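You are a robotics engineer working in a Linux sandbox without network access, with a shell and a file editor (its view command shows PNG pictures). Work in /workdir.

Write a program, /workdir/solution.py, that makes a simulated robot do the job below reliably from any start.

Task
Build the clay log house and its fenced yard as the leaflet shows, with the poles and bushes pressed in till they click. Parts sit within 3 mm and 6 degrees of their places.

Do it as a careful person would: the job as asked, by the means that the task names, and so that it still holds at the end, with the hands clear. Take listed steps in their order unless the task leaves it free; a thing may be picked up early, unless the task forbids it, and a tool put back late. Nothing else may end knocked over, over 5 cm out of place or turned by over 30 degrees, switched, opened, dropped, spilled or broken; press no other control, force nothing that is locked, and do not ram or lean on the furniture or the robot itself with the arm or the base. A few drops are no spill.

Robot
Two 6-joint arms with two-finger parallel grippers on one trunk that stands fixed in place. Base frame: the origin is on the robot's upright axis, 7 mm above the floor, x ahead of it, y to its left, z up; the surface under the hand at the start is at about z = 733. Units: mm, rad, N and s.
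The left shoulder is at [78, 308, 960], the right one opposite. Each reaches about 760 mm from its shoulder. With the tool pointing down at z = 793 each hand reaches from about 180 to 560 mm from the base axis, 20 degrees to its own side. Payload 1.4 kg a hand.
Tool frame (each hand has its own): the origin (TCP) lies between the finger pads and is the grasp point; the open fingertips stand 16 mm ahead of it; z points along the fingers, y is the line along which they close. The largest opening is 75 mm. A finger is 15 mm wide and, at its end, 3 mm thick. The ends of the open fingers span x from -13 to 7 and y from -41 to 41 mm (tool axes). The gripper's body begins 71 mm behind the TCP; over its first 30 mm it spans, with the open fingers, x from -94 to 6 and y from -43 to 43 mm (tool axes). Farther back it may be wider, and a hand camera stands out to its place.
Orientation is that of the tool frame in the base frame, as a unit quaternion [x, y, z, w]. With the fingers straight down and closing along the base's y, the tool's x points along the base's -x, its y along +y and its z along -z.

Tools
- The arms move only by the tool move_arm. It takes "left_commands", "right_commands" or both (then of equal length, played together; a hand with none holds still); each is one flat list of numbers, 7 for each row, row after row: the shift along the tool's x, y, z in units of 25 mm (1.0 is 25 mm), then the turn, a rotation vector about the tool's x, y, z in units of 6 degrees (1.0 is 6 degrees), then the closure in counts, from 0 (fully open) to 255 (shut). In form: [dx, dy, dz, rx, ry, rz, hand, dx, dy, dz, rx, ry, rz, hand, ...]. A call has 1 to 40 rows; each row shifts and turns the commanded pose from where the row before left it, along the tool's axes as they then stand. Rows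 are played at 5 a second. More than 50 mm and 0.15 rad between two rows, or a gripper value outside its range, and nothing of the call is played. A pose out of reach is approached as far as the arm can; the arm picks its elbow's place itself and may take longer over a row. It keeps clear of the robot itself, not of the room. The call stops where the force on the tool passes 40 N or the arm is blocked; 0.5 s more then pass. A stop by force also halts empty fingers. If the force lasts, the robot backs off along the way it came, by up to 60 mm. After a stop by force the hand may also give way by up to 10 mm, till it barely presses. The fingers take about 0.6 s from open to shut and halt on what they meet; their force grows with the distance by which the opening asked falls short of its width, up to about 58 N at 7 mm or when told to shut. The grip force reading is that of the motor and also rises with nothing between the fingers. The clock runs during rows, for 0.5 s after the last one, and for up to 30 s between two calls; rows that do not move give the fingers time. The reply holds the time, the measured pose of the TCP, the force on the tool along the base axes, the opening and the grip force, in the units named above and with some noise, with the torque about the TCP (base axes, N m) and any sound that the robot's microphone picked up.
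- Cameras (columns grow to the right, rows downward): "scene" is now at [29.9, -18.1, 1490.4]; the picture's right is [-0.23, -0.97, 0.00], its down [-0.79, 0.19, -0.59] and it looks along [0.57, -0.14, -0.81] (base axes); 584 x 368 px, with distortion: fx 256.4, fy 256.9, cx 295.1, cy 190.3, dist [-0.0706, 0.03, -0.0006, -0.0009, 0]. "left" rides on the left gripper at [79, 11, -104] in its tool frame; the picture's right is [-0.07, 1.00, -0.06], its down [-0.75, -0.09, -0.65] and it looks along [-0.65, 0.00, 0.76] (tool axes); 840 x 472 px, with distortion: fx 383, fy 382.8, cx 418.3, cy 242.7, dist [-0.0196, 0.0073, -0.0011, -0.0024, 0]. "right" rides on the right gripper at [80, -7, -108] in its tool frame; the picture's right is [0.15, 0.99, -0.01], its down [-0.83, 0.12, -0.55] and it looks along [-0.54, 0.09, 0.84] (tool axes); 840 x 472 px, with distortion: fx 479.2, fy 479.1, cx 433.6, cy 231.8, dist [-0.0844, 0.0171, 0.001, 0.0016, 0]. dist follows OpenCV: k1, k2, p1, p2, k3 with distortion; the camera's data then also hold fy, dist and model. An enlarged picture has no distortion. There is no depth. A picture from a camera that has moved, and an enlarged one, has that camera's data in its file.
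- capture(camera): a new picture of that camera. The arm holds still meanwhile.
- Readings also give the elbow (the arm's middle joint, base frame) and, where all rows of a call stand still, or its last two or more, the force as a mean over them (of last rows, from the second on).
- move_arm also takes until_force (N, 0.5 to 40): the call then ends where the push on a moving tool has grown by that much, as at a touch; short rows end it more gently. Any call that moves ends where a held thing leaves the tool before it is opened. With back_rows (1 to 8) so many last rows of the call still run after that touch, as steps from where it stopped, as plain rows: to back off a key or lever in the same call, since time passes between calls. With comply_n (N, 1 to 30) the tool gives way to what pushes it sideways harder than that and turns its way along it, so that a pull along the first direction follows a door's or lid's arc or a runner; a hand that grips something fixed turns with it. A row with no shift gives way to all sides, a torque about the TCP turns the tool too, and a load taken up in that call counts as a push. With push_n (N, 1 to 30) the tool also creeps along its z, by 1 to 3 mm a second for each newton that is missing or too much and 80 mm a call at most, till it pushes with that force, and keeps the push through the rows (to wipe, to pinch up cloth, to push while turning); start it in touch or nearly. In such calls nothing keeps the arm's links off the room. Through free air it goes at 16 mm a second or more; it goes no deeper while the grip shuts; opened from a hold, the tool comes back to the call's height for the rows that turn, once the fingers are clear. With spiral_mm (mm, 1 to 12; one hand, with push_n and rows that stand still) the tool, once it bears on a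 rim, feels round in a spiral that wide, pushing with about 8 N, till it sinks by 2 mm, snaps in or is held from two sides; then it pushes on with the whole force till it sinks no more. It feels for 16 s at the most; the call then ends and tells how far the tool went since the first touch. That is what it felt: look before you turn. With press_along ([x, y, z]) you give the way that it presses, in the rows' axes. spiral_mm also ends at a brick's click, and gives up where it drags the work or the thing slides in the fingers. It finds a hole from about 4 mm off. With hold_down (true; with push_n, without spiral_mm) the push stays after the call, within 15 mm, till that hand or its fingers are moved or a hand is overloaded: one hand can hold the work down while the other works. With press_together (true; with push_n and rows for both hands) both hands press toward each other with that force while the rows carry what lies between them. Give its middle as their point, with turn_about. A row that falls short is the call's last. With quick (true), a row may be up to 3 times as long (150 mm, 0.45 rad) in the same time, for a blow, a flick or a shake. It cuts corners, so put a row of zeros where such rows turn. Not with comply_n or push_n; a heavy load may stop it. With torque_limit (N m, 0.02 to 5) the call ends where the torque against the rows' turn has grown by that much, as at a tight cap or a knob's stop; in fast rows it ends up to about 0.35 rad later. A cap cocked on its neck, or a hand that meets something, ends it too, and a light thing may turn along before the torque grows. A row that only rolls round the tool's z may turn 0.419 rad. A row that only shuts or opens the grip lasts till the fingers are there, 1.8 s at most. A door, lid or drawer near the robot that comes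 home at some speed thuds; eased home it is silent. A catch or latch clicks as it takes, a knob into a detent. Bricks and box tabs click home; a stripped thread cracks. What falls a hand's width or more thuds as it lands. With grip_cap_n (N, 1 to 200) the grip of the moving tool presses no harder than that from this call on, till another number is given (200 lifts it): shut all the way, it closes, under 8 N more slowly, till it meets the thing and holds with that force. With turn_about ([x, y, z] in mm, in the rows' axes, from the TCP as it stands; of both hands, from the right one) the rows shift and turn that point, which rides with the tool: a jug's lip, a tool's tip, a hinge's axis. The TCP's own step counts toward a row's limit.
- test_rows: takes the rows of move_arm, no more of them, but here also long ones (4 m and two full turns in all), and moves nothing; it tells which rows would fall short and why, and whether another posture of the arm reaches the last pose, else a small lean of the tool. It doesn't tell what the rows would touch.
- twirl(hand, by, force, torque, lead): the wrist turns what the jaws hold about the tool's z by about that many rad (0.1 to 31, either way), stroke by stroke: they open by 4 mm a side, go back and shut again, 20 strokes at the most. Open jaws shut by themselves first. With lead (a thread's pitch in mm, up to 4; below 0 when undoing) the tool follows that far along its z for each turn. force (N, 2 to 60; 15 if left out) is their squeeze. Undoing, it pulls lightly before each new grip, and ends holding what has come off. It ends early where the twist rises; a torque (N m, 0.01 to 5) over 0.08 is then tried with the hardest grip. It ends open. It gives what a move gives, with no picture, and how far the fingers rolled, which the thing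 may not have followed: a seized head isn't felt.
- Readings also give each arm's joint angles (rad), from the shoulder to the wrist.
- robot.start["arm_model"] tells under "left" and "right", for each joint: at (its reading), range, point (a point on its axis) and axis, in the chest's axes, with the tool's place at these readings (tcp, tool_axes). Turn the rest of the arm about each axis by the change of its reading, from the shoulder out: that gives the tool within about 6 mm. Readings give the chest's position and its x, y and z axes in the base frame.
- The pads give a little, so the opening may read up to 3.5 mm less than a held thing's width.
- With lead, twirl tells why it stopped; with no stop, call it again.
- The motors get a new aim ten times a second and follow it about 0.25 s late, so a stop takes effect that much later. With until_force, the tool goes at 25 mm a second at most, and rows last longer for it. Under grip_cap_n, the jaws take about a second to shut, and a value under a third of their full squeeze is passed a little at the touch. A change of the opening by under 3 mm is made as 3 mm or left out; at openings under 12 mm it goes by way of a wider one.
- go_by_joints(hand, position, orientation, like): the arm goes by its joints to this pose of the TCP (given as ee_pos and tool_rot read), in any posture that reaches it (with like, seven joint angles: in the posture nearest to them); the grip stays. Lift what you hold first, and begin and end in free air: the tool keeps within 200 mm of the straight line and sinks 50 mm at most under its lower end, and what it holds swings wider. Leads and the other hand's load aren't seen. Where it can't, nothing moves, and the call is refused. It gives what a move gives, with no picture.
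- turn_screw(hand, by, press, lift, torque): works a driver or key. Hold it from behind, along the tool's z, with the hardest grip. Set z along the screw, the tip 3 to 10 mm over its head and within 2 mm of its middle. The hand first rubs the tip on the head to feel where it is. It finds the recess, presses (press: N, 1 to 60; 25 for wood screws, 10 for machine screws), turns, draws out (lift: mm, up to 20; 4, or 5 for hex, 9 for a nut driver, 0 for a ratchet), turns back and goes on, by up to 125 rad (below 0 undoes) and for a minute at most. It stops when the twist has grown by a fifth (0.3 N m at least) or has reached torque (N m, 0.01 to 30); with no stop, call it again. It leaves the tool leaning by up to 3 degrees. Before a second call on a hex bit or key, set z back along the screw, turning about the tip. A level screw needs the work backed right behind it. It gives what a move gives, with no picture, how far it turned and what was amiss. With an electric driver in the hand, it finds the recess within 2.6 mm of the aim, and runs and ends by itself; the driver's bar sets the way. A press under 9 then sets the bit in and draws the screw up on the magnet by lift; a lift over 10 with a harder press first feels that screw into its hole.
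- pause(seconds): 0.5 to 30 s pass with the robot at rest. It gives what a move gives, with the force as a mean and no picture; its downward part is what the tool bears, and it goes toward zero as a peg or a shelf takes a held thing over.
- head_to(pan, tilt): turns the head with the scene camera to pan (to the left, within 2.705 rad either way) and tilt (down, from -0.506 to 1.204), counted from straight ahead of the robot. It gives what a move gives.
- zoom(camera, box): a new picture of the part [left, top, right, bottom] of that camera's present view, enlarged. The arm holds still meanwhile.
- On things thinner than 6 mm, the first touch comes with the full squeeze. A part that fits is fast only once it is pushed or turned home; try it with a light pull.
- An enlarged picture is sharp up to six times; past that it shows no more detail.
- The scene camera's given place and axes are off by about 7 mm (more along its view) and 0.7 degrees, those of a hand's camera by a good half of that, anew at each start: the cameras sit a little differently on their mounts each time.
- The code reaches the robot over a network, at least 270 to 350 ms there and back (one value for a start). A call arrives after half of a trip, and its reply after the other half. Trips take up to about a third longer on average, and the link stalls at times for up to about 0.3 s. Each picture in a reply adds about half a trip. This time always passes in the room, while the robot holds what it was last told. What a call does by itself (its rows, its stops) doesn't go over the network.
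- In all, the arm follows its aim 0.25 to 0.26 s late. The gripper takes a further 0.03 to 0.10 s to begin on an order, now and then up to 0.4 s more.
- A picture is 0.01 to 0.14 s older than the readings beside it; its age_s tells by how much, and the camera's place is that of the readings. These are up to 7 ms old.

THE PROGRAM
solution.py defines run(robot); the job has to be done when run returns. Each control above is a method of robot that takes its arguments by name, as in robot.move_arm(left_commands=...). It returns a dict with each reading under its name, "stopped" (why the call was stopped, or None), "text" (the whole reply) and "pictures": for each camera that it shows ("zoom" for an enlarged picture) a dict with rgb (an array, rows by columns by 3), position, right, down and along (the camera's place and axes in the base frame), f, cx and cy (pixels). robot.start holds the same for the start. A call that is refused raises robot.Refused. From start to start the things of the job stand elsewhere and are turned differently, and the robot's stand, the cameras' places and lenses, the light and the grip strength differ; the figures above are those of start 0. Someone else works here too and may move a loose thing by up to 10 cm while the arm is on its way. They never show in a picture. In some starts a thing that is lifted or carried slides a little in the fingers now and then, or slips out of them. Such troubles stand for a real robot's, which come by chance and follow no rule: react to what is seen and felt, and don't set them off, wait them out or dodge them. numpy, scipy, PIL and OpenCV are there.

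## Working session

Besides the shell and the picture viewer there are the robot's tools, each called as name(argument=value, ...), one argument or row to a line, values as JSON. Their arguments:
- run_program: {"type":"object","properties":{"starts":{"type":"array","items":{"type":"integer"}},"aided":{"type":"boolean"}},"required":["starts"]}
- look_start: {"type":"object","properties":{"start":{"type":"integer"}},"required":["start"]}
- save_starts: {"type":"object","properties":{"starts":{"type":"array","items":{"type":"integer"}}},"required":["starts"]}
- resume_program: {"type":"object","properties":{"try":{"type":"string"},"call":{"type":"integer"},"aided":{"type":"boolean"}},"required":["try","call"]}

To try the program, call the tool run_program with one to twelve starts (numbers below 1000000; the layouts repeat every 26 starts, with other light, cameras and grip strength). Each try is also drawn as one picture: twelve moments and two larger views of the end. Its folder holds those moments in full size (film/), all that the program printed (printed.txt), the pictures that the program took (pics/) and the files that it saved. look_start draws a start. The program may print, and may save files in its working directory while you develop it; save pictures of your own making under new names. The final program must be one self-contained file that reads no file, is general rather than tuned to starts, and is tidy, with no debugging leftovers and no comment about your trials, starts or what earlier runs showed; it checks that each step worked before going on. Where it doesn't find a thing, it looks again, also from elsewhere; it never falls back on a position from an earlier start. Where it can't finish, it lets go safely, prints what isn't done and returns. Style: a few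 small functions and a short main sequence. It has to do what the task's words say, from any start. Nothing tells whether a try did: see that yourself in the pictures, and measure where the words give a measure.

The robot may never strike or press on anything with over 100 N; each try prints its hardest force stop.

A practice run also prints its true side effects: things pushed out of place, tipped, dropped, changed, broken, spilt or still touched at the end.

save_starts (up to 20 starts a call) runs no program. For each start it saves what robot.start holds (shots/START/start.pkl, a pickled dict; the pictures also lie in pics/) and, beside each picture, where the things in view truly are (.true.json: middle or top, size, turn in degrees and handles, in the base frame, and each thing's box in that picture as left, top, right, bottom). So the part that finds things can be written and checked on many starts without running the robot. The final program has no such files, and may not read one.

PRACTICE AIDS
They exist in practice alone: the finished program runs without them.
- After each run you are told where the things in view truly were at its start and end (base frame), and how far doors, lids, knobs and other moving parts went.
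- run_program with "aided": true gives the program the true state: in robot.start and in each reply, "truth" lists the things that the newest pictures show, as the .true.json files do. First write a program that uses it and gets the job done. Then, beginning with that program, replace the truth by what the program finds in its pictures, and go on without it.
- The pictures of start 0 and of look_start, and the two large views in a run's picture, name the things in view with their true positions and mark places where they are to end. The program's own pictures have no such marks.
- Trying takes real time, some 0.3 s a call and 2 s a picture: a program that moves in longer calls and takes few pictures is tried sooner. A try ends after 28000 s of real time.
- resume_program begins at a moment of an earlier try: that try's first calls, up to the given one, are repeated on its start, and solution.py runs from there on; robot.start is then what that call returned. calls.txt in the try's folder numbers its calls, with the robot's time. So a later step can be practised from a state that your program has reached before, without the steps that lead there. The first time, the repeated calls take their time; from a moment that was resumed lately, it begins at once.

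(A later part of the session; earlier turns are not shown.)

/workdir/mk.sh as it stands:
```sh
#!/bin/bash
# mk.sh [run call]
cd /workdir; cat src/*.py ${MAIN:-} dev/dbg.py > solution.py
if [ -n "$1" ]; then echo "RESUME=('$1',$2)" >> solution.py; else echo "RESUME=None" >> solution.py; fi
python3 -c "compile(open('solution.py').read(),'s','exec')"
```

```bash
cd /workdir && cat dev/dbg.py; cat dev/mock.py; cat tools/ed.py; ls dev tools runs
```

```text
# ---- development hooks
import pickle, time, traceback
np.set_printoptions(precision=2, suppress=True, linewidth=200)
LOG=[]; REPLIES=[]
def P(*a):
    print(*a,file=open('dbg.txt','a'))
class Spy:
    def __init__(s,robot): s.r=robot; s.start=robot.start; s.Refused=robot.Refused; s.n=0; s.t=0
    def __getattr__(s,name):
        def call(**kw):
            r=getattr(s.r,name)(**kw); s.n+=1; s.t=r.get('time_s',s.t)
            REPLIES.append((name,kw,{k:({c:{a:b for a,b in p.items() if a!='rgb'} for c,p in v.items()} if k=='pictures' else v) for k,v in r.items()}))
            return r
        return call
_ls=least_squares
def least_squares(f,x,**kw):
    r=_ls(f,x,**kw)
    if len(x)==34 and kw['loss']=='cauchy': P('cal',r.x,'res',np.sort(abs(f(r.x)))[-4:])
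    return r
_run=run
def run(robot):
    global SPY
    SPY=Spy(robot); t0=time.time()
    try: _run(SPY)
    finally:
        pickle.dump(dict(start=dict(SPY.start),replies=REPLIES,log=LOG),open('log.pkl','wb')); print('real s',round(time.time()-t0),'cpu',round(time.process_time()))
import os
NPIC=[0]
def SOUND(r): return [l for l in r['text'].split('\n') if 'heard' in l]
def DBG(tag,*a):
    if a and isinstance(a[0],list) and a[0] and isinstance(a[0][0],View):
        views,thing=a[:2]; a=(thing.kind,)+a[2:]; NPIC[0]+=1; ims=[]
        for v in views:
            im=np.ascontiguousarray(v.rgb[...,::-1]); im[cv2.morphologyEx(v.cover,cv2.MORPH_GRADIENT,np.ones((2,2)))>0]=(255,0,255)
            for p in v.project(outline(v,thing.kind,thing.pose,3/v.scale(thing.pose[:3,3]))[0]).round().astype(int):
                if 0<=p[1]<im.shape[0] and 0<=p[0]<im.shape[1]: im[p[1],p[0]]=(255,255,0)
            ims.append(im)
        cv2.imwrite(f'o{NPIC[0]:03d}.jpg',np.hstack(ims),[cv2.IMWRITE_JPEG_QUALITY,93])
        pickle.dump(([dict(rgb=v.rgb,lens=v.lens,pose=v.pose,cover=v.cover) for v in views],thing.__dict__),open(f'o{NPIC[0]:03d}.pkl','wb')); tag+=f' #{NPIC[0]}'
    P(f'[{SPY.n} {SPY.t:.0f}s]',tag,*[np.round(x,1) if isinstance(x,np.ndarray) else round(x,2) if isinstance(x,float) else x for x in a])
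class _Pk(pickle.Pickler):
    def persistent_id(s,o):
        if isinstance(o,Spy): return 'robot'
        if isinstance(o,type) and globals().get(o.__name__) is o and o.__module__==Spy.__module__: return o.__name__
class _Un(pickle.Unpickler):
    def persistent_load(s,k): return SPY if k=='robot' else globals()[k]
def CKPT(*state):
    state[0].plan.__dict__.pop('colours',0)
    _Pk(open(f'ck{SPY.n}.pkl','wb')).dump(state); P('ckpt',SPY.n)
def RESTORE(robot):
    SPY.n=RESUME[1]; SPY.start=pickle.load(open(f'/workdir/runs/{RESUME[0]}/log.pkl','rb'))['start']; st=_Un(open(f'/workdir/runs/{RESUME[0]}/ck{RESUME[1]}.pkl','rb')).load()
    if len(st[0].fixtures)==3: st[0].fixtures.insert(2,Thing('neck',np.eye(4)))
    st[0].hands=st[1]; st[0].__dict__.setdefault('latest',None); st[0].__dict__.setdefault('phantoms',[])
    return st
KINDS={'log gable':'gable','plank door':'door','ridge beam':'beam','corner pole':'pole','rose bush':'bush'}
STATE={}
def TRUE(thing):
    """truth minus estimate, in the part's axes"""
    sc=STATE.get('scene'); lawn=part=None
    pts=np.vstack(pieces_of(thing.kind,np.eye(4))); c=apply(thing.pose,(pts.max(0)+pts.min(0))/2)
    for n,kw,r in REPLIES[::-1]:
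        lawn=next((t for t in r.get('truth') or [] if 'lawn' in t['name']),None)
        if lawn: break
    if not lawn or not sc: return ''
    W=sc.lawn.pose@inv(shift(*np.array(lawn['centre'])-[0,0,21])@turn('z',lawn['yaw']))
    o=[(apply(W,t['centre'])-c,t) for t in REPLIES[-1][2].get('truth') or [] if KINDS.get(t['name'],t['name'])==thing.kind]
    if not o: return ''
    d,t=min(o,key=lambda e:norm(e[0])); yaw=(t['yaw']+heading(W[:,0])-heading(thing.pose[:,0])+45)%90-45
    return f"true{np.round(d@thing.pose[:3,:3],1)} yaw {yaw:.0f} tilt {t['tilt']}/{np.degrees(np.arccos(min(1,thing.pose[2,2]))):.0f}"
def LOCATED(views,part,spread,floor,found,score,options):
    DBG('located',views,found,score,untwist(inv(part.pose)@found.pose),' '.join(f'{s:.2f}' for s,_ in options),TRUE(found))
    pickle.dump((part.pose,spread,floor),open(f'g{NPIC[0]:03d}.pkl','wb'))
def TROUBLE(t):
    DBG('TROUBLE',repr(t),' < '.join(f.name for f in traceback.extract_tb(t.__traceback__)[:0:-1]),'|',REPLIES[-1][2]['text'][:300].replace('\n',' / ') if REPLIES[-1][2].get('stopped') else '')
def SURVEYED(sc):
    STATE['scene']=sc; v=sc.plan; im=np.ascontiguousarray(v.rgb[...,::-1])
    for t in sc.parts+sc.racks:
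        for p in v.project(outline(v,t.kind,t.pose,2.5)[0]).round().astype(int):
            if 0<=p[1]<im.shape[0] and 0<=p[0]<im.shape[1]: im[p[1],p[0]]=(255,255,0)
    cv2.imwrite(f's{SPY.n}.jpg',im); DBG('surveyed; missing',sc.missing,'wall',untwist(sc.fixtures[-1].pose)[[1,5]])
    pickle.dump(dict(plan=dict(rgb=v.rgb,lens=v.lens,pose=v.pose),lawn=sc.lawn.pose,built=sc.built),open(f's{SPY.n}.pkl','wb'))
TRIES=4
def SOUGHT(hand,views,part,fallen,score,found):
    sc=hand.scene; f=found or fallen
    DBG('sought',[hand.screened(v,f,part) for v in views],f,score,untwist(f.pose),TRUE(f))
    pickle.dump(dict(part=part.pose,fallen=fallen.pose,things=[t.__dict__ if t is not sc.lawn else dict(kind='lawn',pose=t.pose) for t in sc.things if t is not part]),open(f'k{NPIC[0]:03d}.pkl','wb'))
_LOC=LOCATED
def LOCATED(*a):
    if not any(f.name=='seek' for f in traceback.extract_stack()): _LOC(*a)
exec(open('/workdir/dev/env.py').read())
import traceback
OUT=[]
def DBG(*a):
    if a[0]=='===== pass': OUT.append('pass:'+a[1])
    if a[0]=='===== back': OUT.append('back')
    elif a[0]=='===== drag': OUT.append(f'{a[1][:4]}/{a[4][:3]}{a[5].astype(int).tolist()}'.replace(' ',''))
def SOUND(r): return ''
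def CKPT(*a): pass
def LOCATED(*a): pass
def TROUBLE(t): OUT.append('TROUBLE '+str(t))
NC=Counter(); RESUME=1; TRIES=3; STATE={}
def _jump(self,angles):
    NC['jump']+=1
    if ((angles<JOINT_LOW)|(angles>JOINT_HIGH)).any(): print('LIMIT',angles)
    self.read=self.command=self.forward(angles)
def _play(self,path,**o):
    NC['play']+=1; NC['rows']+=len(path); self.read=self.command=self.forward(path[-1]); self.width=max(self.opening,getattr(self,'want',0)); self.reply=dict(self.reply,text='snap')
def _look(self,point,radius):
    NC['look']+=1; return View(np.zeros((475,840,3),np.uint8),self.lens,self.pose@self.mount)
Arm.jump=_jump; Arm.play=_play; Arm.look=_look; Arm.straining=lambda s,a,f:np.zeros(6); LAG=LAG*0+1e-6
_g=Hand.grasp
def g(self,thing,grip,*a): self.want=grip.width; return _g(self,thing,grip,*a)
Hand.grasp=g
_ld=Hand.lay_down
def ld(self,pose): OUT.append(f'lay:{self.load.kind[:5]}{pose[:2,3].astype(int).tolist()}'.replace(' ','')); _ld(self,pose); self.scene.parts[-1].known=1
Hand.lay_down=ld
def located(views,part,*a):
    if part.kind=='bush' and len(views)>1 and not hasattr(part,'known'): part.known=1; return 1,Thing('bush',shift(*(part.pose@BALL_MIDDLE)[:3,3]-(0,0,12))@turn('z',RS.uniform(0,360))@BALL_LYING)
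    return 1,Thing(part.kind,part.pose)
Scene.survey=lambda s,*a:None
def look_again(*a): pass
Scene.track=lambda s,b:None
def mock(s):
    global RS; RS=np.random.RandomState(s)
    sc=mkscene(s); hands=sc.hands=mkarms(s); sc.lawn.seen_in=lambda v:sc.lawn.pose; sc.homes={r.kind:r.pose for r in sc.racks+[sc.lawn]}
    for h,o in zip(hands,hands[::-1]): h.rise(); h.scene,h.other=sc,o
    return sc,hands
def fast():
    def tr(self,*goals): self.read=self.command=goals[0]
    Hand.travel=tr
    def ex(self,part,grip):
        self.scene.latest=part
        if part.kind=='bush' and not hasattr(part,'known'): part.known=1; part.pose=shift(*(part.pose@BALL_MIDDLE)[:3,3]-(0,0,12))@turn('z',RS.uniform(0,360))@BALL_LYING
    Hand.examine=ex
    Fitting.insert=lambda s:s.hand.travel(s.hand.holding(s.seat)); Fitting.release=lambda s:s.hand.let_go()
def sub(f,a,b):
    f='/workdir/'+f; s=open(f).read(); assert s.count(a)>=1,(f,a); open(f,'w').write(s.replace(a,b))
def cut(f,a,b,new):
    f='/workdir/'+f; s=open(f).read(); i=s.index(a); j=s.index(b,i+1) if b else len(s); open(f,'w').write(s[:i]+new+s[j:])
dev:
an5.py
an6.py
an7.py
base.py
cal.pkl
cal0.py
dbg.py
e1.py
e10.py
e2.py
e3.py
e4.py
e5.py
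e6.py
e7.py
e8.py
e9.py
env.py
hearts.pkl
kin.py
m1.py
m2.py
m3.py
mock.py
reg0.py
roses.npy
sc0.pkl
sc1.pkl
sc10.pkl
sc11.pkl
sc12.pkl
sc13.pkl
sc14.pkl
sc15.pkl
sc16.pkl
sc17.pkl
sc18.pkl
sc19.pkl
sc2.pkl
sc3.pkl
sc4.pkl
sc5.pkl
sc6.pkl
sc7.pkl
sc8.pkl
sc9.pkl
sight.pkl
surv.pkl
t1.py
t10.py
t11.py
t12.py
t13.py
t14.py
t15.py
t16.py
t17.py
t18.py
t19.py
t2.py
t20.py
t21.py
t3.py
t4.py
t5.py
t6.py
t7.py
t8.py
t9.py
v0.py
v1.py
v2.py

runs:
002_start1
003_start1
004_start12
006_start12
007_start0
008_start0
009_start0
010_start0
011_start10
011_start11
011_start3
011_start4
012_start17
012_start19
012_start9
013_start9
014_start17
014_start9
015_start9
016_start1
017_start1
018_start1
019_start1
020_start0
020_start10
020_start4
021_start0
021_start11
021_start13
021_start2
021_start3
021_start8
022_start1
022_start12
022_start14
022_start15
022_start16
022_start17
022_start18
022_start19
022_start5
022_start6
022_start7
022_start9
023_start1
024_start1
025_start1
026_start1
027_start1
028_start1
029_start1
029_start13
029_start2
030_start1
030_start3
030_start5
031_start1
032_start1

tools:
all.sh
ed.py
geo.py
mont.py
o.py
oc.py
truth.py
```

View /workdir/start0/pics/000_scene.png

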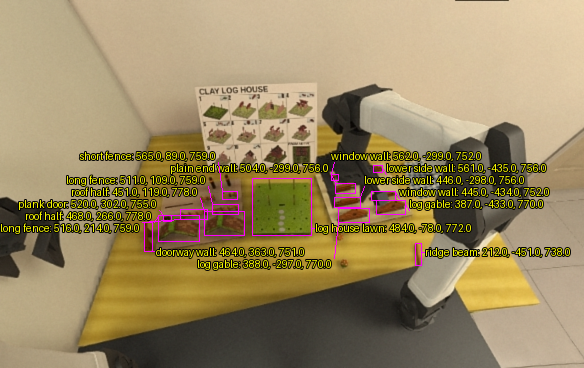

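```bash
cd /workdir && cp -r src /tmp/src_bak3 && ./mk.sh
```

```text
(no output)
```

run_program(
  starts=[2,3,5],
  aided=true,
)

```text
start 2: the program crashed; ended at 1955 s after 1286 calls; force stops 0; side effects: lh roof1 is still touched; picture: runs/033_start2/film.png
truly, at the start (base frame, mm): log house lawn middle [560.0, -7.0, 776.0], turned -8.0 degrees; lower side wall middle [486.0, 395.0, 760.0], turned 93.0 degrees; lower side wall middle [602.0, 401.0, 760.0], turned -87.0 degrees; doorway wall middle [551.0, 262.0, 760.0], turned 93.0 degrees; plain end wall middle [544.0, 398.0, 760.0], turned 93.0 degrees; window wall middle [493.0, 259.0, 756.0], turned -87.0 degrees; window wall middle [609.0, 265.0, 756.0], turned 93.0 degrees; log gable middle [660.0, 404.0, 774.0], turned 93.0 degrees; log gable middle [667.0, 268.0, 774.0], turned 93.0 degrees; plank door middle [478.0, -384.0, 759.0], turned 73.0 degrees; ridge beam middle [353.0, -251.0, 751.0], turned 145.0 degrees; roof half middle [616.0, -205.0, 775.0], turned 86.0 degrees; roof half middle [534.0, -363.0, 782.0], turned 64.0 degrees; long fence middle [535.0, -200.0, 763.0], turned 73.0 degrees; long fence middle [504.0, -300.0, 763.0], turned 73.0 degrees; short fence middle [488.0, -167.0, 763.0], turned 73.0 degrees
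truly, at the end (base frame, mm): log house lawn middle [361.0, -12.0, 776.0], turned 5.0 degrees; lower side wall middle [400.0, 29.0, 773.0], turned 95.0 degrees; lower side wall middle [316.0, 22.0, 773.0], turned -85.0 degrees; doorway wall middle [361.0, -7.0, 773.0], turned -175.0 degrees; plain end wall middle [355.0, 59.0, 773.0], turned -175.0 degrees; window wall middle [316.0, 23.0, 805.0], turned 95.0 degrees; window wall middle [399.0, 30.0, 805.0], turned 95.0 degrees; log gable middle [361.0, -7.0, 823.0], turned 5.0 degrees; log gable middle [355.0, 59.0, 823.0], turned -175.0 degrees; plank door middle [361.0, -8.0, 764.0], turned 4.0 degrees; ridge beam middle [339.0, 32.0, 797.0], turned 147.0 degrees; roof half middle [360.0, 5.0, 844.0], turned -175.0 degrees; roof half middle [361.0, 0.0, 865.0], turned 5.0 degrees; long fence middle [444.0, -17.0, 768.0], turned 95.0 degrees; long fence middle [280.0, -31.0, 768.0], turned 95.0 degrees; short fence middle [411.0, -94.0, 768.0], turned 5.0 degrees
the roof half has not stayed in its place; looking again
the roof half does not go in; looking again
the roof half does not go in; looking again
the roof half does not go in; looking again
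real s 5255 cpu 375
Traceback (most recent call last):
  File "solution.py", line 2196, in run
    try: _run(SPY)
         ~~~~^^^^^
  File "solution.py", line 2169, in run
    persist(scene, hands, place_part, kind, place)
    ~~~~~~~^^^^^^^^^^^^^^^^^^^^^^^^^^^^^^^^^^^^^^^
  File "solution.py", line 2142, in persist
    raise Trouble('giving up')
<run_path>.Trouble: giving up

start 3: the program ran to its end; ended at 1425 s after 969 calls; force stops 0; side effects: none; picture: runs/033_start3/film.png
truly, at the start (base frame, mm): log house lawn middle [538.0, 120.0, 789.0], turned -87.0 degrees; lower side wall middle [362.0, 433.0, 773.0], turned 119.0 degrees; lower side wall middle [463.0, 489.0, 773.0], turned 119.0 degrees; doorway wall middle [479.0, 342.0, 773.0], turned -61.0 degrees; plain end wall middle [412.0, 461.0, 773.0], turned -61.0 degrees; window wall middle [428.0, 314.0, 768.0], turned 119.0 degrees; window wall middle [529.0, 370.0, 768.0], turned 119.0 degrees; log gable middle [514.0, 517.0, 786.0], turned 119.0 degrees; plank door middle [582.0, -269.0, 772.0], turned 88.0 degrees; ridge beam middle [519.0, -262.0, 768.0], turned -146.0 degrees; roof half middle [645.0, -107.0, 794.0], turned 96.0 degrees; roof half middle [687.0, -270.0, 788.0], turned 8.0 degrees; long fence middle [588.0, -77.0, 775.0], turned 88.0 degrees; long fence middle [585.0, -181.0, 775.0], turned 88.0 degrees; short fence middle [535.0, -58.0, 775.0], turned 88.0 degrees; short fence middle [533.0, -135.0, 775.0], turned 88.0 degrees
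truly, at the end (base frame, mm): log house lawn middle [349.0, -15.0, 789.0], turned -92.0 degrees; lower side wall middle [386.0, -59.0, 786.0], turned 178.0 degrees; lower side wall middle [389.0, 26.0, 786.0], turned 178.0 degrees; doorway wall middle [354.0, -15.0, 786.0], turned -92.0 degrees; plain end wall middle [420.0, -18.0, 786.0], turned -92.0 degrees; window wall middle [389.0, 26.0, 817.0], turned 178.0 degrees; window wall middle [385.0, -59.0, 817.0], turned 178.0 degrees; log gable middle [354.0, -16.0, 835.0], turned -93.0 degrees; log gable middle [421.0, -19.0, 835.0], turned -92.0 degrees; plank door middle [354.0, -15.0, 777.0], turned -92.0 degrees; ridge beam middle [388.0, -17.0, 865.0], turned 178.0 degrees; roof half middle [413.0, -18.0, 856.0], turned 88.0 degrees; roof half middle [361.0, -16.0, 856.0], turned -92.0 degrees; long fence middle [334.0, -97.0, 780.0], turned -2.0 degrees; long fence middle [341.0, 67.0, 780.0], turned -3.0 degrees; short fence middle [265.0, 31.0, 780.0], turned 88.0 degrees
the door has not stayed in its place; looking again
no beam can be brought to its place; looking again
real s 1949 cpu 206

start 5: the program crashed; ended at 754 s after 489 calls; force stops 0; side effects: lh shrub0 is still touched; lh lawn is still touched; picture: runs/033_start5/film.png
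truly, at the start (base frame, mm): log house lawn middle [516.0, -64.0, 784.0], turned 178.0 degrees; lower side wall middle [387.0, 367.0, 763.0], turned 89.0 degrees; lower side wall middle [554.0, 180.0, 768.0], turned -87.0 degrees; doorway wall middle [496.0, 177.0, 768.0], turned -87.0 degrees; plain end wall middle [488.0, 313.0, 768.0], turned -87.0 degrees; window wall middle [546.0, 316.0, 764.0], turned 93.0 degrees; window wall middle [438.0, 173.0, 764.0], turned -87.0 degrees; log gable middle [604.0, 320.0, 782.0], turned 93.0 degrees; log gable middle [612.0, 184.0, 782.0], turned 93.0 degrees; plank door middle [538.0, -440.0, 767.0], turned 90.0 degrees; ridge beam middle [484.0, -410.0, 762.0], turned 90.0 degrees; roof half middle [610.0, -257.0, 790.0], turned 85.0 degrees; roof half middle [585.0, -405.0, 790.0], turned 87.0 degrees; long fence middle [537.0, -247.0, 771.0], turned 90.0 degrees; long fence middle [537.0, -352.0, 771.0], turned 90.0 degrees; short fence middle [482.0, -230.0, 771.0], turned 90.0 degrees
truly, at the end (base frame, mm): log house lawn middle [357.0, -21.0, 784.0], turned -180.0 degrees; lower side wall middle [315.0, -60.0, 781.0], turned -90.0 degrees; lower side wall middle [399.0, -59.0, 781.0], turned -90.0 degrees; doorway wall middle [357.0, -27.0, 781.0], turned 0.0 degrees; plain end wall middle [357.0, -92.0, 781.0], turned 0.0 degrees; window wall middle [477.0, 336.0, 764.0], turned 95.0 degrees; window wall middle [373.0, 191.0, 764.0], turned -85.0 degrees; log gable middle [534.0, 341.0, 782.0], turned 95.0 degrees; log gable middle [546.0, 206.0, 782.0], turned 95.0 degrees; plank door middle [357.0, -26.0, 772.0], turned 0.0 degrees; ridge beam middle [484.0, -410.0, 762.0], turned 91.0 degrees;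 roof half middle [609.0, -257.0, 790.0], turned 85.0 degrees; roof half middle [414.0, -582.0, 777.0], turned 90.0 degrees; long fence middle [439.0, -9.0, 776.0], turned 90.0 degrees; long fence middle [275.0, -10.0, 776.0], turned 90.0 degrees; short fence middle [314.0, 64.0, 776.0], turned 0.0 degrees
the bush is not where it was; looking again
the right arm falls short; looking again
the right arm falls short; looking again
the right arm falls short; looking again
real s 960 cpu 129
Traceback (most recent call last):
  File "solution.py", line 2196, in run
    try: _run(SPY)
         ~~~~^^^^^
  File "solution.py", line 2169, in run
    persist(scene, hands, place_part, kind, place)
    ~~~~~~~^^^^^^^^^^^^^^^^^^^^^^^^^^^^^^^^^^^^^^^
  File "solution.py", line 2142, in persist
    raise Trouble('giving up')
<run_path>.Trouble: giving up
```

```bash
cd /workdir; grep -v "  lawn " runs/033_start2/dbg.txt | awk '/===== beam/{f=1} f' | cut -c1-220 | head -120
```

```text
[796 1151s] ===== beam
[803 1161s] located #63 beam 0.58 [-5.5  2.5 -3.1 -0.2  3.7 -1.3] 0.40 0.49 0.46 0.61 true[ 4.2 -2.9  1. ] yaw -1 tilt 47/1
[807 1167s] gripped [-1.3 -0.2 -0.9  0.1  0.6 -0. ] 8.3
[808 1169s] fetched beam right 1.63
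[813 1175s] located #64 beam 0.73 [ 2.5 -0.1 -1.1  0.1  0.1 -0.3] 0.73 0.27 0.73 0.29 true[0.8 0.1 0. ] yaw -0 tilt 48/0
[815 1179s]  trim [ 0.9 -0.6 -7.8  0.   0.6  0.4]
[817 1183s]  landed [ 0.  -0.8 -6.  -0.1 -0.1  0.1] [1.2, 2.1, 3.8]
[818 1184s]  pushed 5 [ 0.5  0.2 -0.3 -0.  -0.   0.1] [0.9, 1.0, 4.2] []
[823 1189s] located #65 beam 0.68 [ 0.1 -0.9  0.5 -0.1 -0.1  0.1] 0.69 0.68 0.69 0.69 true[-0.   0.6  0.5] yaw -0 tilt 45/0
ckpt 823
[823 1189s] ===== roof half
[828 1197s] located #66 roof half 0.26 [-4.1  0.6  0.1  0.9 -2.3  0.4] 0.24 0.23 0.24 0.26 true[ 3.3 -1.9 -1.2] yaw -0 tilt 0/4
[833 1204s] gripped [ 0.7  0.5  1.1 -0.2 -0.1  0.1] 11.2
[834 1207s] fetched roof half right 0.51
[841 1215s] located #67 roof half 0.36 [ 0.6 -0.4  1.3  0.3  2.9 -0.7] 0.33 0.36 0.31 0.32 true[-2.3 -0.  -3.2] yaw 1 tilt 4/3
[843 1218s] located #68 roof half 0.37 [-1.4 -0.9 -1.6 -1.5  2.8 -0.5] 0.38 0.30 0.34 0.39 0.38 true[-0.4 -0.5 -0.2] yaw 1 tilt 3/3
[845 1221s] located #69 roof half 0.36 [-1.6 -0.8 -1.6 -1.5  3.1 -0.5] 0.37 0.30 0.32 0.38 0.36 0.37 true[-0.3 -0.5 -0.2] yaw 1 tilt 3/3
[847 1226s]  trim [ 0.  -0.1 -7.1 -0.1  0.6  0.4]
[849 1229s]  landed [-1.3 -0.1  0.1 -0.   0.1  0. ] [0.9, 1.6, 7.4]
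[852 1234s]  landed [-1.  -0.4  0.2  0.2  0.3  0.3] [1.1, 4.6, 8.2]
[859 1243s] located #70 roof half 0.42 [ 0.9  0.3  0.   1.  -0.5  0.4] 0.41 0.42 0.42 0.42 true[-1.3  0.3 -0. ] yaw 0 tilt 1/1
[860 1243s] located #71 roof half 0.44 [-3.   0.3 -1.6  0.8  5.   0.2] 0.42 0.42 0.45 0.45 0.45 true[-0.5  0.3  1.6] yaw 1 tilt 1/5
[865 1251s] located #72 roof half 0.41 [-3.2  0.4 -1.5  0.6  5.1  0.3] 0.39 0.39 0.43 0.43 0.36 0.43 true[-0.4  0.   1.6] yaw 0 tilt 1/5
[867 1256s]  landed [ 1.1  0.2 -2.4 -0.   0.1 -0. ] [2.8, 3.8, 7.3]
[870 1261s]  landed [-0.1  0.  -2.6 -0.2 -0.1  0.1] [0.9, 1.6, 4.1]
[871 1263s]  probed [-0.8 -1.7  1.6 -0.2  0.1  0.2] [-2.8, -3.6, 6.6]
[872 1264s]  pushed 5 [-0.3 -0.6  2.1 -0.1  0.2  0.2] [2.3, 3.7, 9.0] []
[873 1265s]  pushed 10 [-0.9 -1.4  1.4 -0.3  0.1  0.2] [1.7, 2.2, 12.4] []
[879 1272s] located #73 roof half 0.25 [ 0.5  0.8  4.3 -1.5 -2.6  1.4] 0.23 0.26 0.25 0.28 true[ 0.9 -1.6  0.6] yaw 2 tilt 9/3
[882 1277s] located #74 roof half 0.27 [ 2.2  0.7  3.  -1.8 -3.1  2.3] 0.23 0.24 0.30 0.29 0.30 true[-0.5 -1.6  1.9] yaw 1 tilt 9/4
[884 1280s] located #75 roof half 0.32 [ 1.5  0.7  4.  -0.4 -3.8  2.3] 0.25 0.25 0.35 0.33 0.34 0.36 true[ 0.6 -0.9  0.9] yaw 1 tilt 9/4
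[887 1284s] located #76 roof half 0.35 [ 0.5 -0.  -0.5 -0.3 -0.6  0.8] 0.35 0.35 0.35 0.34 true[ 0.4 -1.1  1.3] yaw -0 tilt 9/4
[888 1284s] located #77 roof half 0.38 [ 0.4  0.1 -0.6 -0.1 -0.5  1.3] 0.37 0.37 0.38 0.38 0.38 true[ 0.4 -1.1  1.4] yaw -1 tilt 9/4
[890 1288s] located #78 roof half 0.4 [ 0.5 -0.  -0.5  0.3 -0.7  1.1] 0.39 0.40 0.40 0.40 0.40 0.40 true[ 0.5 -0.8  1.4] yaw -0 tilt 9/5
[890 1288s] TROUBLE Trouble('the roof half has not stayed in its place') release < place_part | 
ckpt 890
[898 1299s] sought #79 roof half 0.35 [236.8   3.8 856.9 -23.3 140.7  38.2] true[-89.4 -52.8  23. ] yaw -1 tilt 9/136
[913 1331s]  loose roof half False 0.53 [511.9 -46.2 765.1]
[913 1331s] surveyed; missing [] wall [568.   -6.8]
[913 1331s] arrangement []
[918 1352s] located #80 roof half 0.44 [-0.4 -0.3 -0.5 -0.2  0.2  0. ] 0.44 0.43 0.44 0.43 true[ 0.3 -0.   0.6] yaw 0 tilt 0/2
[924 1361s] gripped [-0.7  0.2 -3.8 -0.2 -0.1  0.1] 49.0
[925 1364s] fetched roof half right 11.77
[931 1370s] located #81 roof half 0.45 [-0.8  2.4  0.   0.2 -0.6  0.9] 0.46 0.41 0.46 0.47 true[ 0.5 -0.5 -0.4] yaw 0 tilt 2/0
[933 1373s] located #82 roof half 0.42 [-0.2  2.2 -0.3  0.  -0.8  0.4] 0.44 0.38 0.43 0.43 0.43 true[ 0.  -0.5 -0.2] yaw 1 tilt 2/1
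[934 1373s] located #83 roof half 0.41 [-0.1  2.1 -0.3  0.  -0.8  0.4] 0.41 0.40 0.42 0.41 0.41 0.42 true[-0.  -0.4 -0.1] yaw 1 tilt 2/1
[936 1379s]  trim [-1.4 -2.2 -8.5 -0.4  0.6  0.2]
[938 1382s]  landed [-3.8  3.1 13.9  1.4  1.1  0.2] [-2.5, -0.8, 15.7]
[941 1387s]  landed [-2.6  3.  14.1  1.7  1.2 -0. ] [-2.7, 0.4, 13.9]
[947 1394s] located #84 roof half 0.41 [ 0.2  0.1  2.6  2.6  0.3 -0.5] 0.34 0.41 0.43 0.43 true[ 0.8  1.  -1.2] yaw -1 tilt 5/5
[948 1394s] located #85 roof half 0.4 [ 0.9  1.   1.4  2.8 -0.2 -1.3] 0.32 0.43 0.42 0.42 0.43 true[ 0.4  0.2 -0. ] yaw 0 tilt 5/5
[952 1401s] located #86 roof half 0.43 [ 0.5  0.1  2.2  2.2  0.3 -0.8] 0.35 0.43 0.45 0.44 0.35 0.34 true[ 0.5  0.8 -0.8] yaw -1 tilt 4/4
[954 1406s]  landed [-0.3  0.9 15.9  2.1  1.3  0.1] [-2.7, -0.1, 14.0]
[955 1407s]  probed [-1.9  0.6 21.2  2.1  1.3  0.2] [-0.3, 0.1, 11.6]
[958 1412s]  landed [-0.7  1.  15.4  2.1  1.5 -0.1] [-2.7, -0.1, 14.7]
[959 1413s]  probed [-1.   1.8 20.9  2.1  1.4 -0.1] [-1.0, 1.3, 11.3]
[965 1420s] located #87 roof half 0.41 [ 0.   0.9 -0.2  1.2 -0.3 -0.2] 0.42 0.35 0.41 0.34 true[ 0.2  0.2 -0.5] yaw -1 tilt 3/4
[966 1420s] located #88 roof half 0.42 [ 0.   1.1 -0.3  1.3 -0.3 -0.3] 0.43 0.31 0.43 0.43 0.40 true[ 0.2  0.1 -0.3] yaw -0 tilt 3/4
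[970 1427s] located #89 roof half 0.44 [ 0.7  0.8 -0.6  0.6 -0.6 -0.7] 0.44 0.32 0.45 0.45 0.43 0.34 true[-0.3  0.  -0. ] yaw -0 tilt 3/3
[972 1432s]  landed [ 0.3  0.9 15.   2.   1.1 -0.4] [-3.7, -1.4, 13.9]
[973 1433s]  probed [-0.7  1.  20.3  2.   1.1 -0.2] [-1.7, -1.9, 9.6]
[976 1438s]  landed [ 0.7  0.7 14.9  2.   1.5 -0. ] [-2.6, 0.0, 15.5]
[977 1439s]  probed [ 0.1  1.1 20.4  1.9  1.4 -0.1] [0.1, 1.7, 9.1]
[981 1443s] located #90 roof half 0.46 [-0.6  0.2  0.4  0.5  0.2 -0.1] 0.47 0.35 0.45 0.37 true[ 0.9 -0.3 -0.2] yaw 0 tilt 3/3
[983 1447s]  landed [ 0.1  1.6 15.3  2.3  1.5 -0. ] [-2.3, -1.1, 13.5]
[984 1449s]  probed [-0.3  2.3 20.5  2.3  1.4 -0. ] [-3.0, -2.2, 9.6]
[987 1453s]  landed [-1.   1.2 15.2  2.6  1.6 -0.3] [-2.3, 0.3, 15.2]
[988 1454s]  probed [-0.9  2.3 20.8  2.7  1.5 -0.3] [-1.4, 0.5, 10.1]
[992 1458s] located #91 roof half 0.45 [-0.   0.2  0.5  0.8 -0.3  0.4] 0.44 0.45 0.44 0.45 true[ 1.1  0.1 -0.4] yaw -1 tilt 3/4
[996 1464s] located #92 roof half 0.45 [ 0.7 -0.3 -0.  -0.5 -0.3 -0.2] 0.44 0.44 0.45 0.44 0.44 true[ 0.4 -0.1  0. ] yaw -0 tilt 3/3
[1000 1470s] located #93 roof half 0.45 [ 0.7 -0.2 -0.1 -0.4 -0.3 -0.2] 0.45 0.46 0.45 0.45 0.44 0.44 true[-0.6 -0.1  0.1] yaw -0 tilt 3/3
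[1002 1475s]  landed [-0.1  0.6 15.   2.5  1.2  0.1] [-1.9, -0.6, 15.1]
[1003 1476s]  probed [-1.1  1.4 20.7  2.6  1.2  0.1] [-0.4, 0.9, 10.5]
[1006 1481s]  landed [ 0.5  0.4 14.9  2.6  1.2  0.1] [-1.7, -0.1, 14.5]
[1007 1482s]  probed [ 0.9  2.  20.5  2.8  1.2  0. ] [-1.5, 1.4, 10.7]
[1010 1483s] located #94 roof half 0.41 [-1.   0.3  0.6  0.9  0.7  0.3] 0.41 0.32 0.41 0.38 true[ 0.3  0.2 -0.4] yaw -0 tilt 3/4
[1014 1490s] located #95 roof half 0.44 [-0.4 -0.1  0.4  0.   0.4 -0.1] 0.44 0.32 0.44 0.44 0.33 true[-0.2  0.  -0.2] yaw 0 tilt 3/3
[1018 1496s] located #96 roof half 0.44 [-0.1  0.1  0.1  0.   0.2 -0.3] 0.44 0.34 0.44 0.44 0.44 0.37 true[-0.4 -0.2  0.1] yaw 0 tilt 3/3
[1020 1501s]  landed [-0.2 -0.  15.   2.6  1.4 -0.2] [-1.6, -0.2, 14.4]
[1021 1502s]  probed [-1.3  0.6 20.7  2.7  1.4 -0.1] [0.2, 1.2, 10.9]
[1024 1507s]  landed [ 0.3 -0.2 15.   2.7  1.5  0.1] [-1.4, -1.3, 13.9]
[1025 1508s]  probed [-0.7  0.2 20.3  2.7  1.5  0.3] [1.6, 1.6, 11.7]
[1029 1512s] located #97 roof half 0.45 [-0.1  0.2  0.   0.6  0.1  0.5] 0.45 0.37 0.44 0.44 true[-0.3  0.2  0. ] yaw -1 tilt 3/4
[1031 1516s]  landed [-1.   0.8 14.8  2.6  1.5  0.2] [-2.3, -0.4, 14.7]
[1032 1518s]  probed [-0.5  2.5 20.   2.8  1.5  0.1] [-1.9, -1.8, 10.2]
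[1035 1522s]  landed [ 0.7  0.9 14.8  3.1  1.7  0.2] [-0.4, -0.5, 13.8]
[1036 1523s]  probed [-0.4  1.7 20.3  3.2  1.5  0.2] [0.2, -0.1, 10.0]
[1040 1527s] located #98 roof half 0.41 [-2.  -1.3  1.2 -0.7  1.3  1.2] 0.43 0.30 0.42 0.34 true[ 0.9  0.9 -1.3] yaw -1 tilt 3/4
[1044 1533s] located #99 roof half 0.43 [ 0.2 -0.  -0.3 -0.5  0.  -0.3] 0.43 0.32 0.42 0.42 0.36 true[-0.5 -0.1  0.1] yaw 0 tilt 3/3
[1045 1533s] located #100 roof half 0.45 [ 0.3  0.2 -0.5 -0.3  0.  -0.3] 0.45 0.35 0.45 0.45 0.45 0.35 true[-0.7 -0.3  0.3] yaw 0 tilt 3/3
[1045 1533s] TROUBLE Trouble('the roof half does not go in') insert < place_part | 
ckpt 1045
[1063 1543s]  loose roof half False 0.03 [ 474.8 -167.9  772.6]
[1063 1543s]  loose roof half False 0.03 [ 474.8 -167.9  772.6]
[1063 1543s]  loose roof half True 0.06 [332.9 109.  774.3]
[1063 1543s] surveyed; missing ['roof half'] wall [568.   -6.8]
[1070 1583s]  loose roof half True 0.07 [677.1 233.2 769.6]
[1071 1617s] arrangement []
[1071 1617s] fetched roof half right 0.23
[1075 1622s] located #101 roof half 0.47 [-0.8 -0.4  0.  -0.5  0.4  0.5] 0.48 0.37 0.47 0.39 true[ 0.4 -0.1 -0.3] yaw -1 tilt 1/1
[1077 1626s]  trim [-0.4 -1.2 -8.9 -0.1  0.4  0.2]
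[1079 1629s]  landed [-3.7  1.9 14.9  1.1  1.   0.2] [-4.0, -1.3, 16.1]
[1082 1634s]  landed [-1.6  1.7 14.7  1.4  1.1  0.2] [-2.6, -0.8, 15.3]
[1086 1637s] located #102 roof half 0.44 [-0.1  0.2  0.2  0.5  0.1 -0.3] 0.45 0.44 0.44 0.44 true[ 0.1 -0.1 -0.3] yaw -1 tilt 2/2
[1088 1640s] located #103 roof half 0.45 [ 0.4 -0.1  0.1  0.1 -0.2 -0.5] 0.45 0.45 0.45 0.45 0.45 true[-0.3 -0.  -0.2] yaw -1 tilt 2/2
[1090 1645s]  landed [-0.8  1.3 15.2  1.7  1.3 -0.3] [-3.1, -0.1, 16.2]
[1091 1646s]  probed [-1.5  1.4 20.3  1.7  1.1 -0.2] [-1.3, 1.4, 10.6]
[1094 1651s]  landed [-0.8  1.4 15.1  1.5  1.2  0. ] [-2.8, -0.4, 14.7]
[1095 1652s]  probed [-2.2  0.6 20.7  1.5  1.1  0.2] [1.1, 1.7, 11.6]
[1099 1656s] located #104 roof half 0.43 [ 0.3  0.4 -0.   0.6 -0.2 -0.1] 0.43 0.43 0.41 0.40 true[ 0.   0.2 -0. ] yaw 0 tilt 2/2
[1100 1656s] located #105 roof half 0.45 [ 0.3  0.4 -0.1  0.5  0.1 -0.1] 0.45 0.45 0.43 0.43 0.43 true[-0.2  0.2  0.1] yaw 0 tilt 2/3
[1102 1662s]  landed [-0.3  2.1 14.6  1.8  1.5 -0.3] [-2.4, 0.6, 16.5]
[1103 1663s]  probed [-1.1  1.6 20.1  1.8  1.4 -0.1] [-1.8, -1.2, 10.8]
[1106 1667s]  landed [ 0.7  2.1 14.5  2.5  1.5  0.1] [-2.3, 0.5, 14.6]
[1107 1669s]  probed [ 0.6  3.2 20.1  2.5  1.4  0. ] [0.5, 3.4, 8.2]
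[1111 1672s] located #106 roof half 0.42 [-0.6 -2.   2.2 -0.6 -0.8  0.3] 0.40 0.43 0.39 0.43 true[ 0.8  1.8 -2. ] yaw -0 tilt 3/2
[1113 1675s] located #107 roof half 0.44 [ 0.2 -0.1  0.1 -0.2 -0.2 -0. ] 0.44 0.44 0.44 0.43 0.44 true[-0.3  0.2  0.1] yaw -0 tilt 3/3
[1114 1675s] located #108 roof half 0.47 [ 0.4 -0.1  0.1 -0.1 -0.2 -0.2] 0.47 0.47 0.47 0.45 0.45 0.43 true[-0.5  0.2  0.1] yaw 0 tilt 3/3
[1116 1681s]  landed [-0.8  0.5 14.9  2.3  1.4 -0.1] [-1.2, 0.3, 13.7]
[1117 1682s]  probed [-2.5  0.6 20.7  2.2  1.3  0.1] [0.5, 0.6, 8.8]
```

```bash
cd /workdir && grep -v "  lawn " runs/033_start5/dbg.txt | awk '/===== bush/{f=1} f' | cut -c1-250 | head -80
```

```text
[406 614s] ===== bush
[413 625s] located #31 bush 0 [ 0.  0.  0.  0. -0.  0.] 0.00 0.00 
[413 625s] TROUBLE Lost('the bush is not where it was') examine < fetch < place_part | 
ckpt 413
[418 632s] sought #32 bush 0.3 [ 387.  -407.3  763.1  -68.9  103.1   32.8] 
[433 636s]  loose roof half False 0.53 [ 617.8 -257.8  786.6]
[433 636s]  loose roof half False 0.47 [ 411.6 -573.3  786.9]
[433 636s]  loose beam False 0.58 [431.9 190.1 762.4]
[433 636s]  loose bush False 0.48 [ 355.5 -228.8  760.7]
[433 636s] surveyed; missing [] wall [516.    0.5]
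[433 636s] arrangement []
[437 667s] located #33 bush 0.3 [  9.8  -6.    9.5 -50.6 -76.3  -0. ] 0.35 0.50 
[442 674s] located #34 bush 0.3 [-6.3  2.   0.7  0.5 -0.7  0. ] 0.49 0.53 
[448 684s] gripped [ 0.1 -0.3 -1.  -0.3  0.4 -0. ] 21.5
[449 686s] fetched bush right 4.7
[453 691s] located #35 bush 0.3 [ 5.4 -0.6 -2.6 -2.4  4.3 -0. ] 0.38 
[456 696s]  trim [-1.  -0.9 -5.2 -0.3  0.4  0.2]
[458 700s]  landed [ 0.8  0.8 -1.8  0.  -0.4  0.1] [-1.7, -0.4, 5.9]
[459 701s]  probed [-0.5  0.6  3.9 -0.1 -0.   0.4] [0.3, 0.8, 7.9]
[460 702s]  pushed 10 [-1.2  0.2  2.8 -0.2  0.2  0.2] [-2.2, -1.6, 13.6] []
[461 704s]  pushed 18 [-3.9 -3.3 -0.7 -0.8  0.7  0.3] [-0.4, 0.0, 20.9] []
[462 706s]  pushed 26 [-6.8 -4.8 -5.8 -1.5  1.4  0.4] [0.1, -0.9, 24.6] []
[463 709s] TROUBLE Stuck('the right arm falls short') heed < play < slide < press < insert < place_part | 
ckpt 463
[481 716s]  loose roof half False 0.52 [ 617.8 -257.8  786.6]
[481 716s]  loose roof half False 0.48 [ 411.5 -573.2  787. ]
[481 716s]  loose beam False 0.58 [432.  190.1 762.3]
[481 716s]  loose bush False 0.46 [ 391.1 -393.3  761. ]
[481 716s] surveyed; missing [] wall [516.    0.5]
[481 716s] arrangement []
[481 716s] fetched bush right 3.05
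[484 746s] located #36 bush 0.3 [ 14.5  -1.6  12.6  -6.8 -81.6  -0. ] 0.44 
[486 751s] TROUBLE Stuck('the right arm falls short') heed < play < jump < stroke < insert < place_part | 
ckpt 486
[488 754s] TROUBLE Stuck('the right arm falls short') heed < play < slide < withdraw | 
ckpt 488
```

View /workdir/runs/033_start3/film.png

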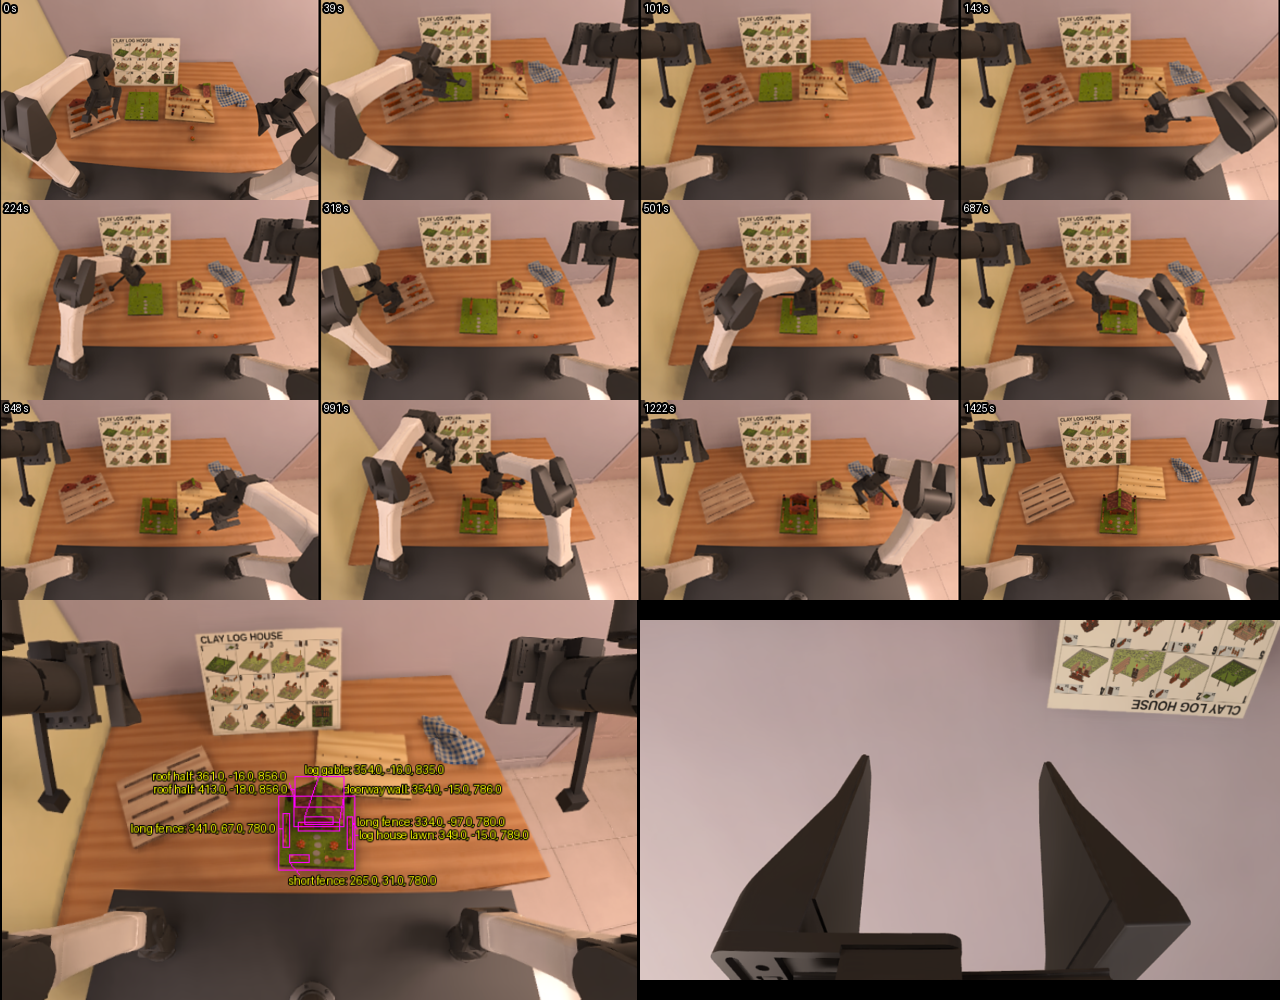

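```bash
cd /workdir && cat tools/o.py tools/oc.py; python3 tools/o.py 033_start2 0.6 65 68 71 74
```

```text
import sys,cv2,numpy as np
sys.path.insert(0,'/workdir/tools'); from mont import mont
d=sys.argv[1]; s=float(sys.argv[2]); ims=[cv2.imread(f'/workdir/runs/{d}/o{int(n):03d}.jpg') for n in sys.argv[3:]]
w=max(i.shape[1] for i in ims); ims=[np.pad(i,((0,0),(0,w-i.shape[1]),(0,0))) for i in ims]
cv2.imwrite('/workdir/v/a.png',mont(ims,1 if s>.6 else 2,s))
# crops round the fitted thing: oc.py run half n n n
exec(open('/workdir/dev/env.py').read())
d=sys.argv[1]; h=float(sys.argv[2]); ims=[]
for n in sys.argv[3:]:
    V,t=pickle.load(open(f'/workdir/runs/{d}/o{int(n):03d}.pkl','rb'))
    for x in V:
        v=mkview(x); c=apply(t['pose'],marks(t['kind']).mean(0)); p=v.project(c); k=200/(h*v.scale(c)); M=np.array([[k,0,200-k*p[0]],[0,k,200-k*p[1]],[0,0,1]])
        im=bgr(cv2.warpAffine(v.rgb,M[:2],(400,400),flags=cv2.INTER_CUBIC)); im=(255*(im/255)**.7).astype(np.uint8); w=View(im,M@v.lens,v.pose)
        for q in w.project(outline(w,t['kind'],t['pose'],h/30)[0]).round().astype(int): cv2.circle(im,q.tolist(),0,(255,255,0))
        im=np.ascontiguousarray(im[::-1,::-1]); cv2.putText(im,n,(5,20),0,.6,(255,255,255),2); ims.append(im)
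cv2.imwrite('/workdir/v/a.png',mont(ims,4,1))
```

View /workdir/v/a.png

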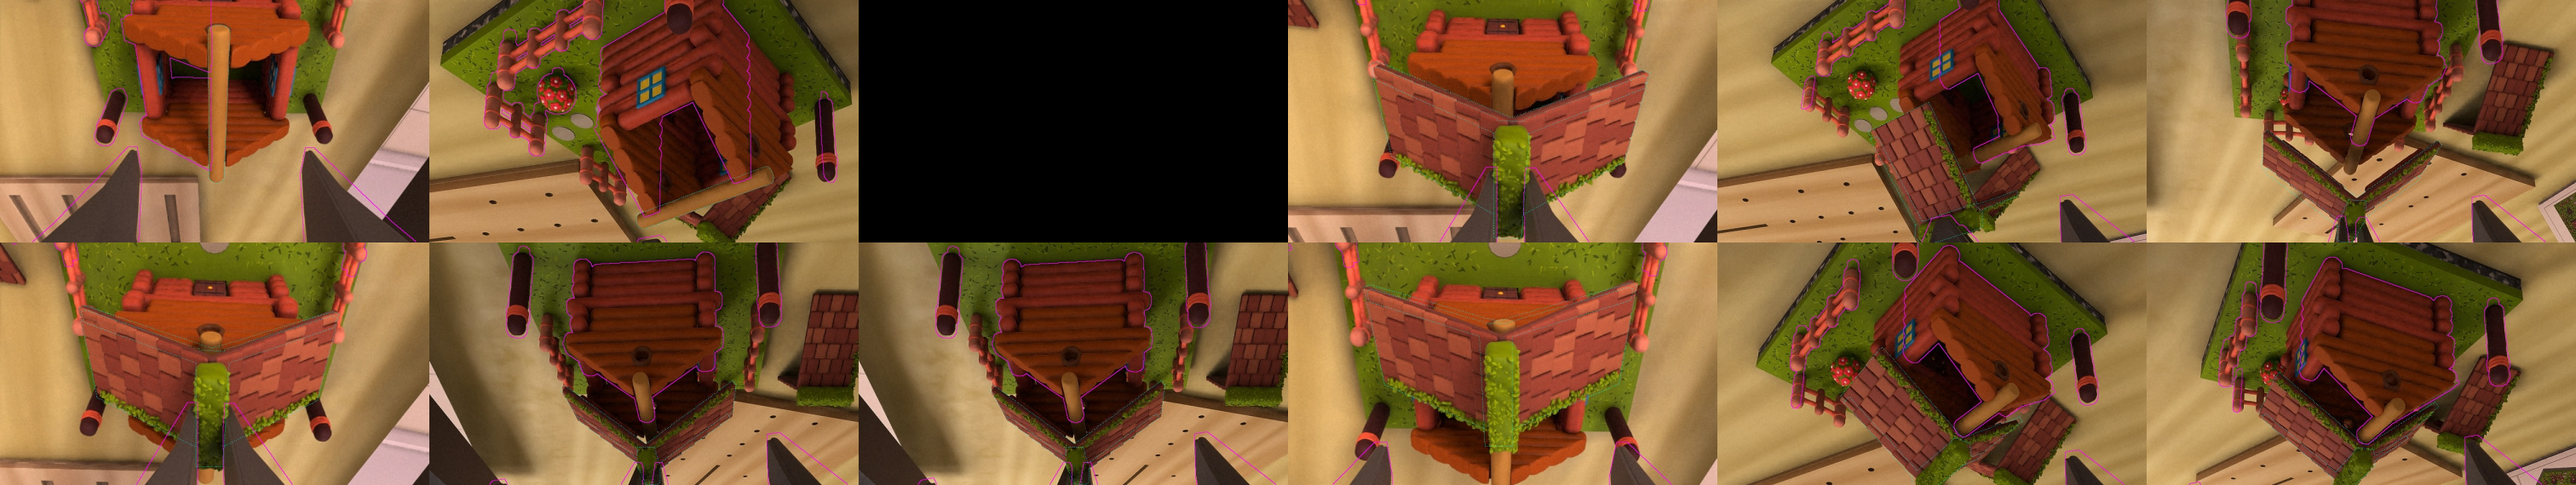

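```bash
cd /workdir && python3 tools/oc.py 033_start2 80 68 71 75 78
```

```text
(no output)
```

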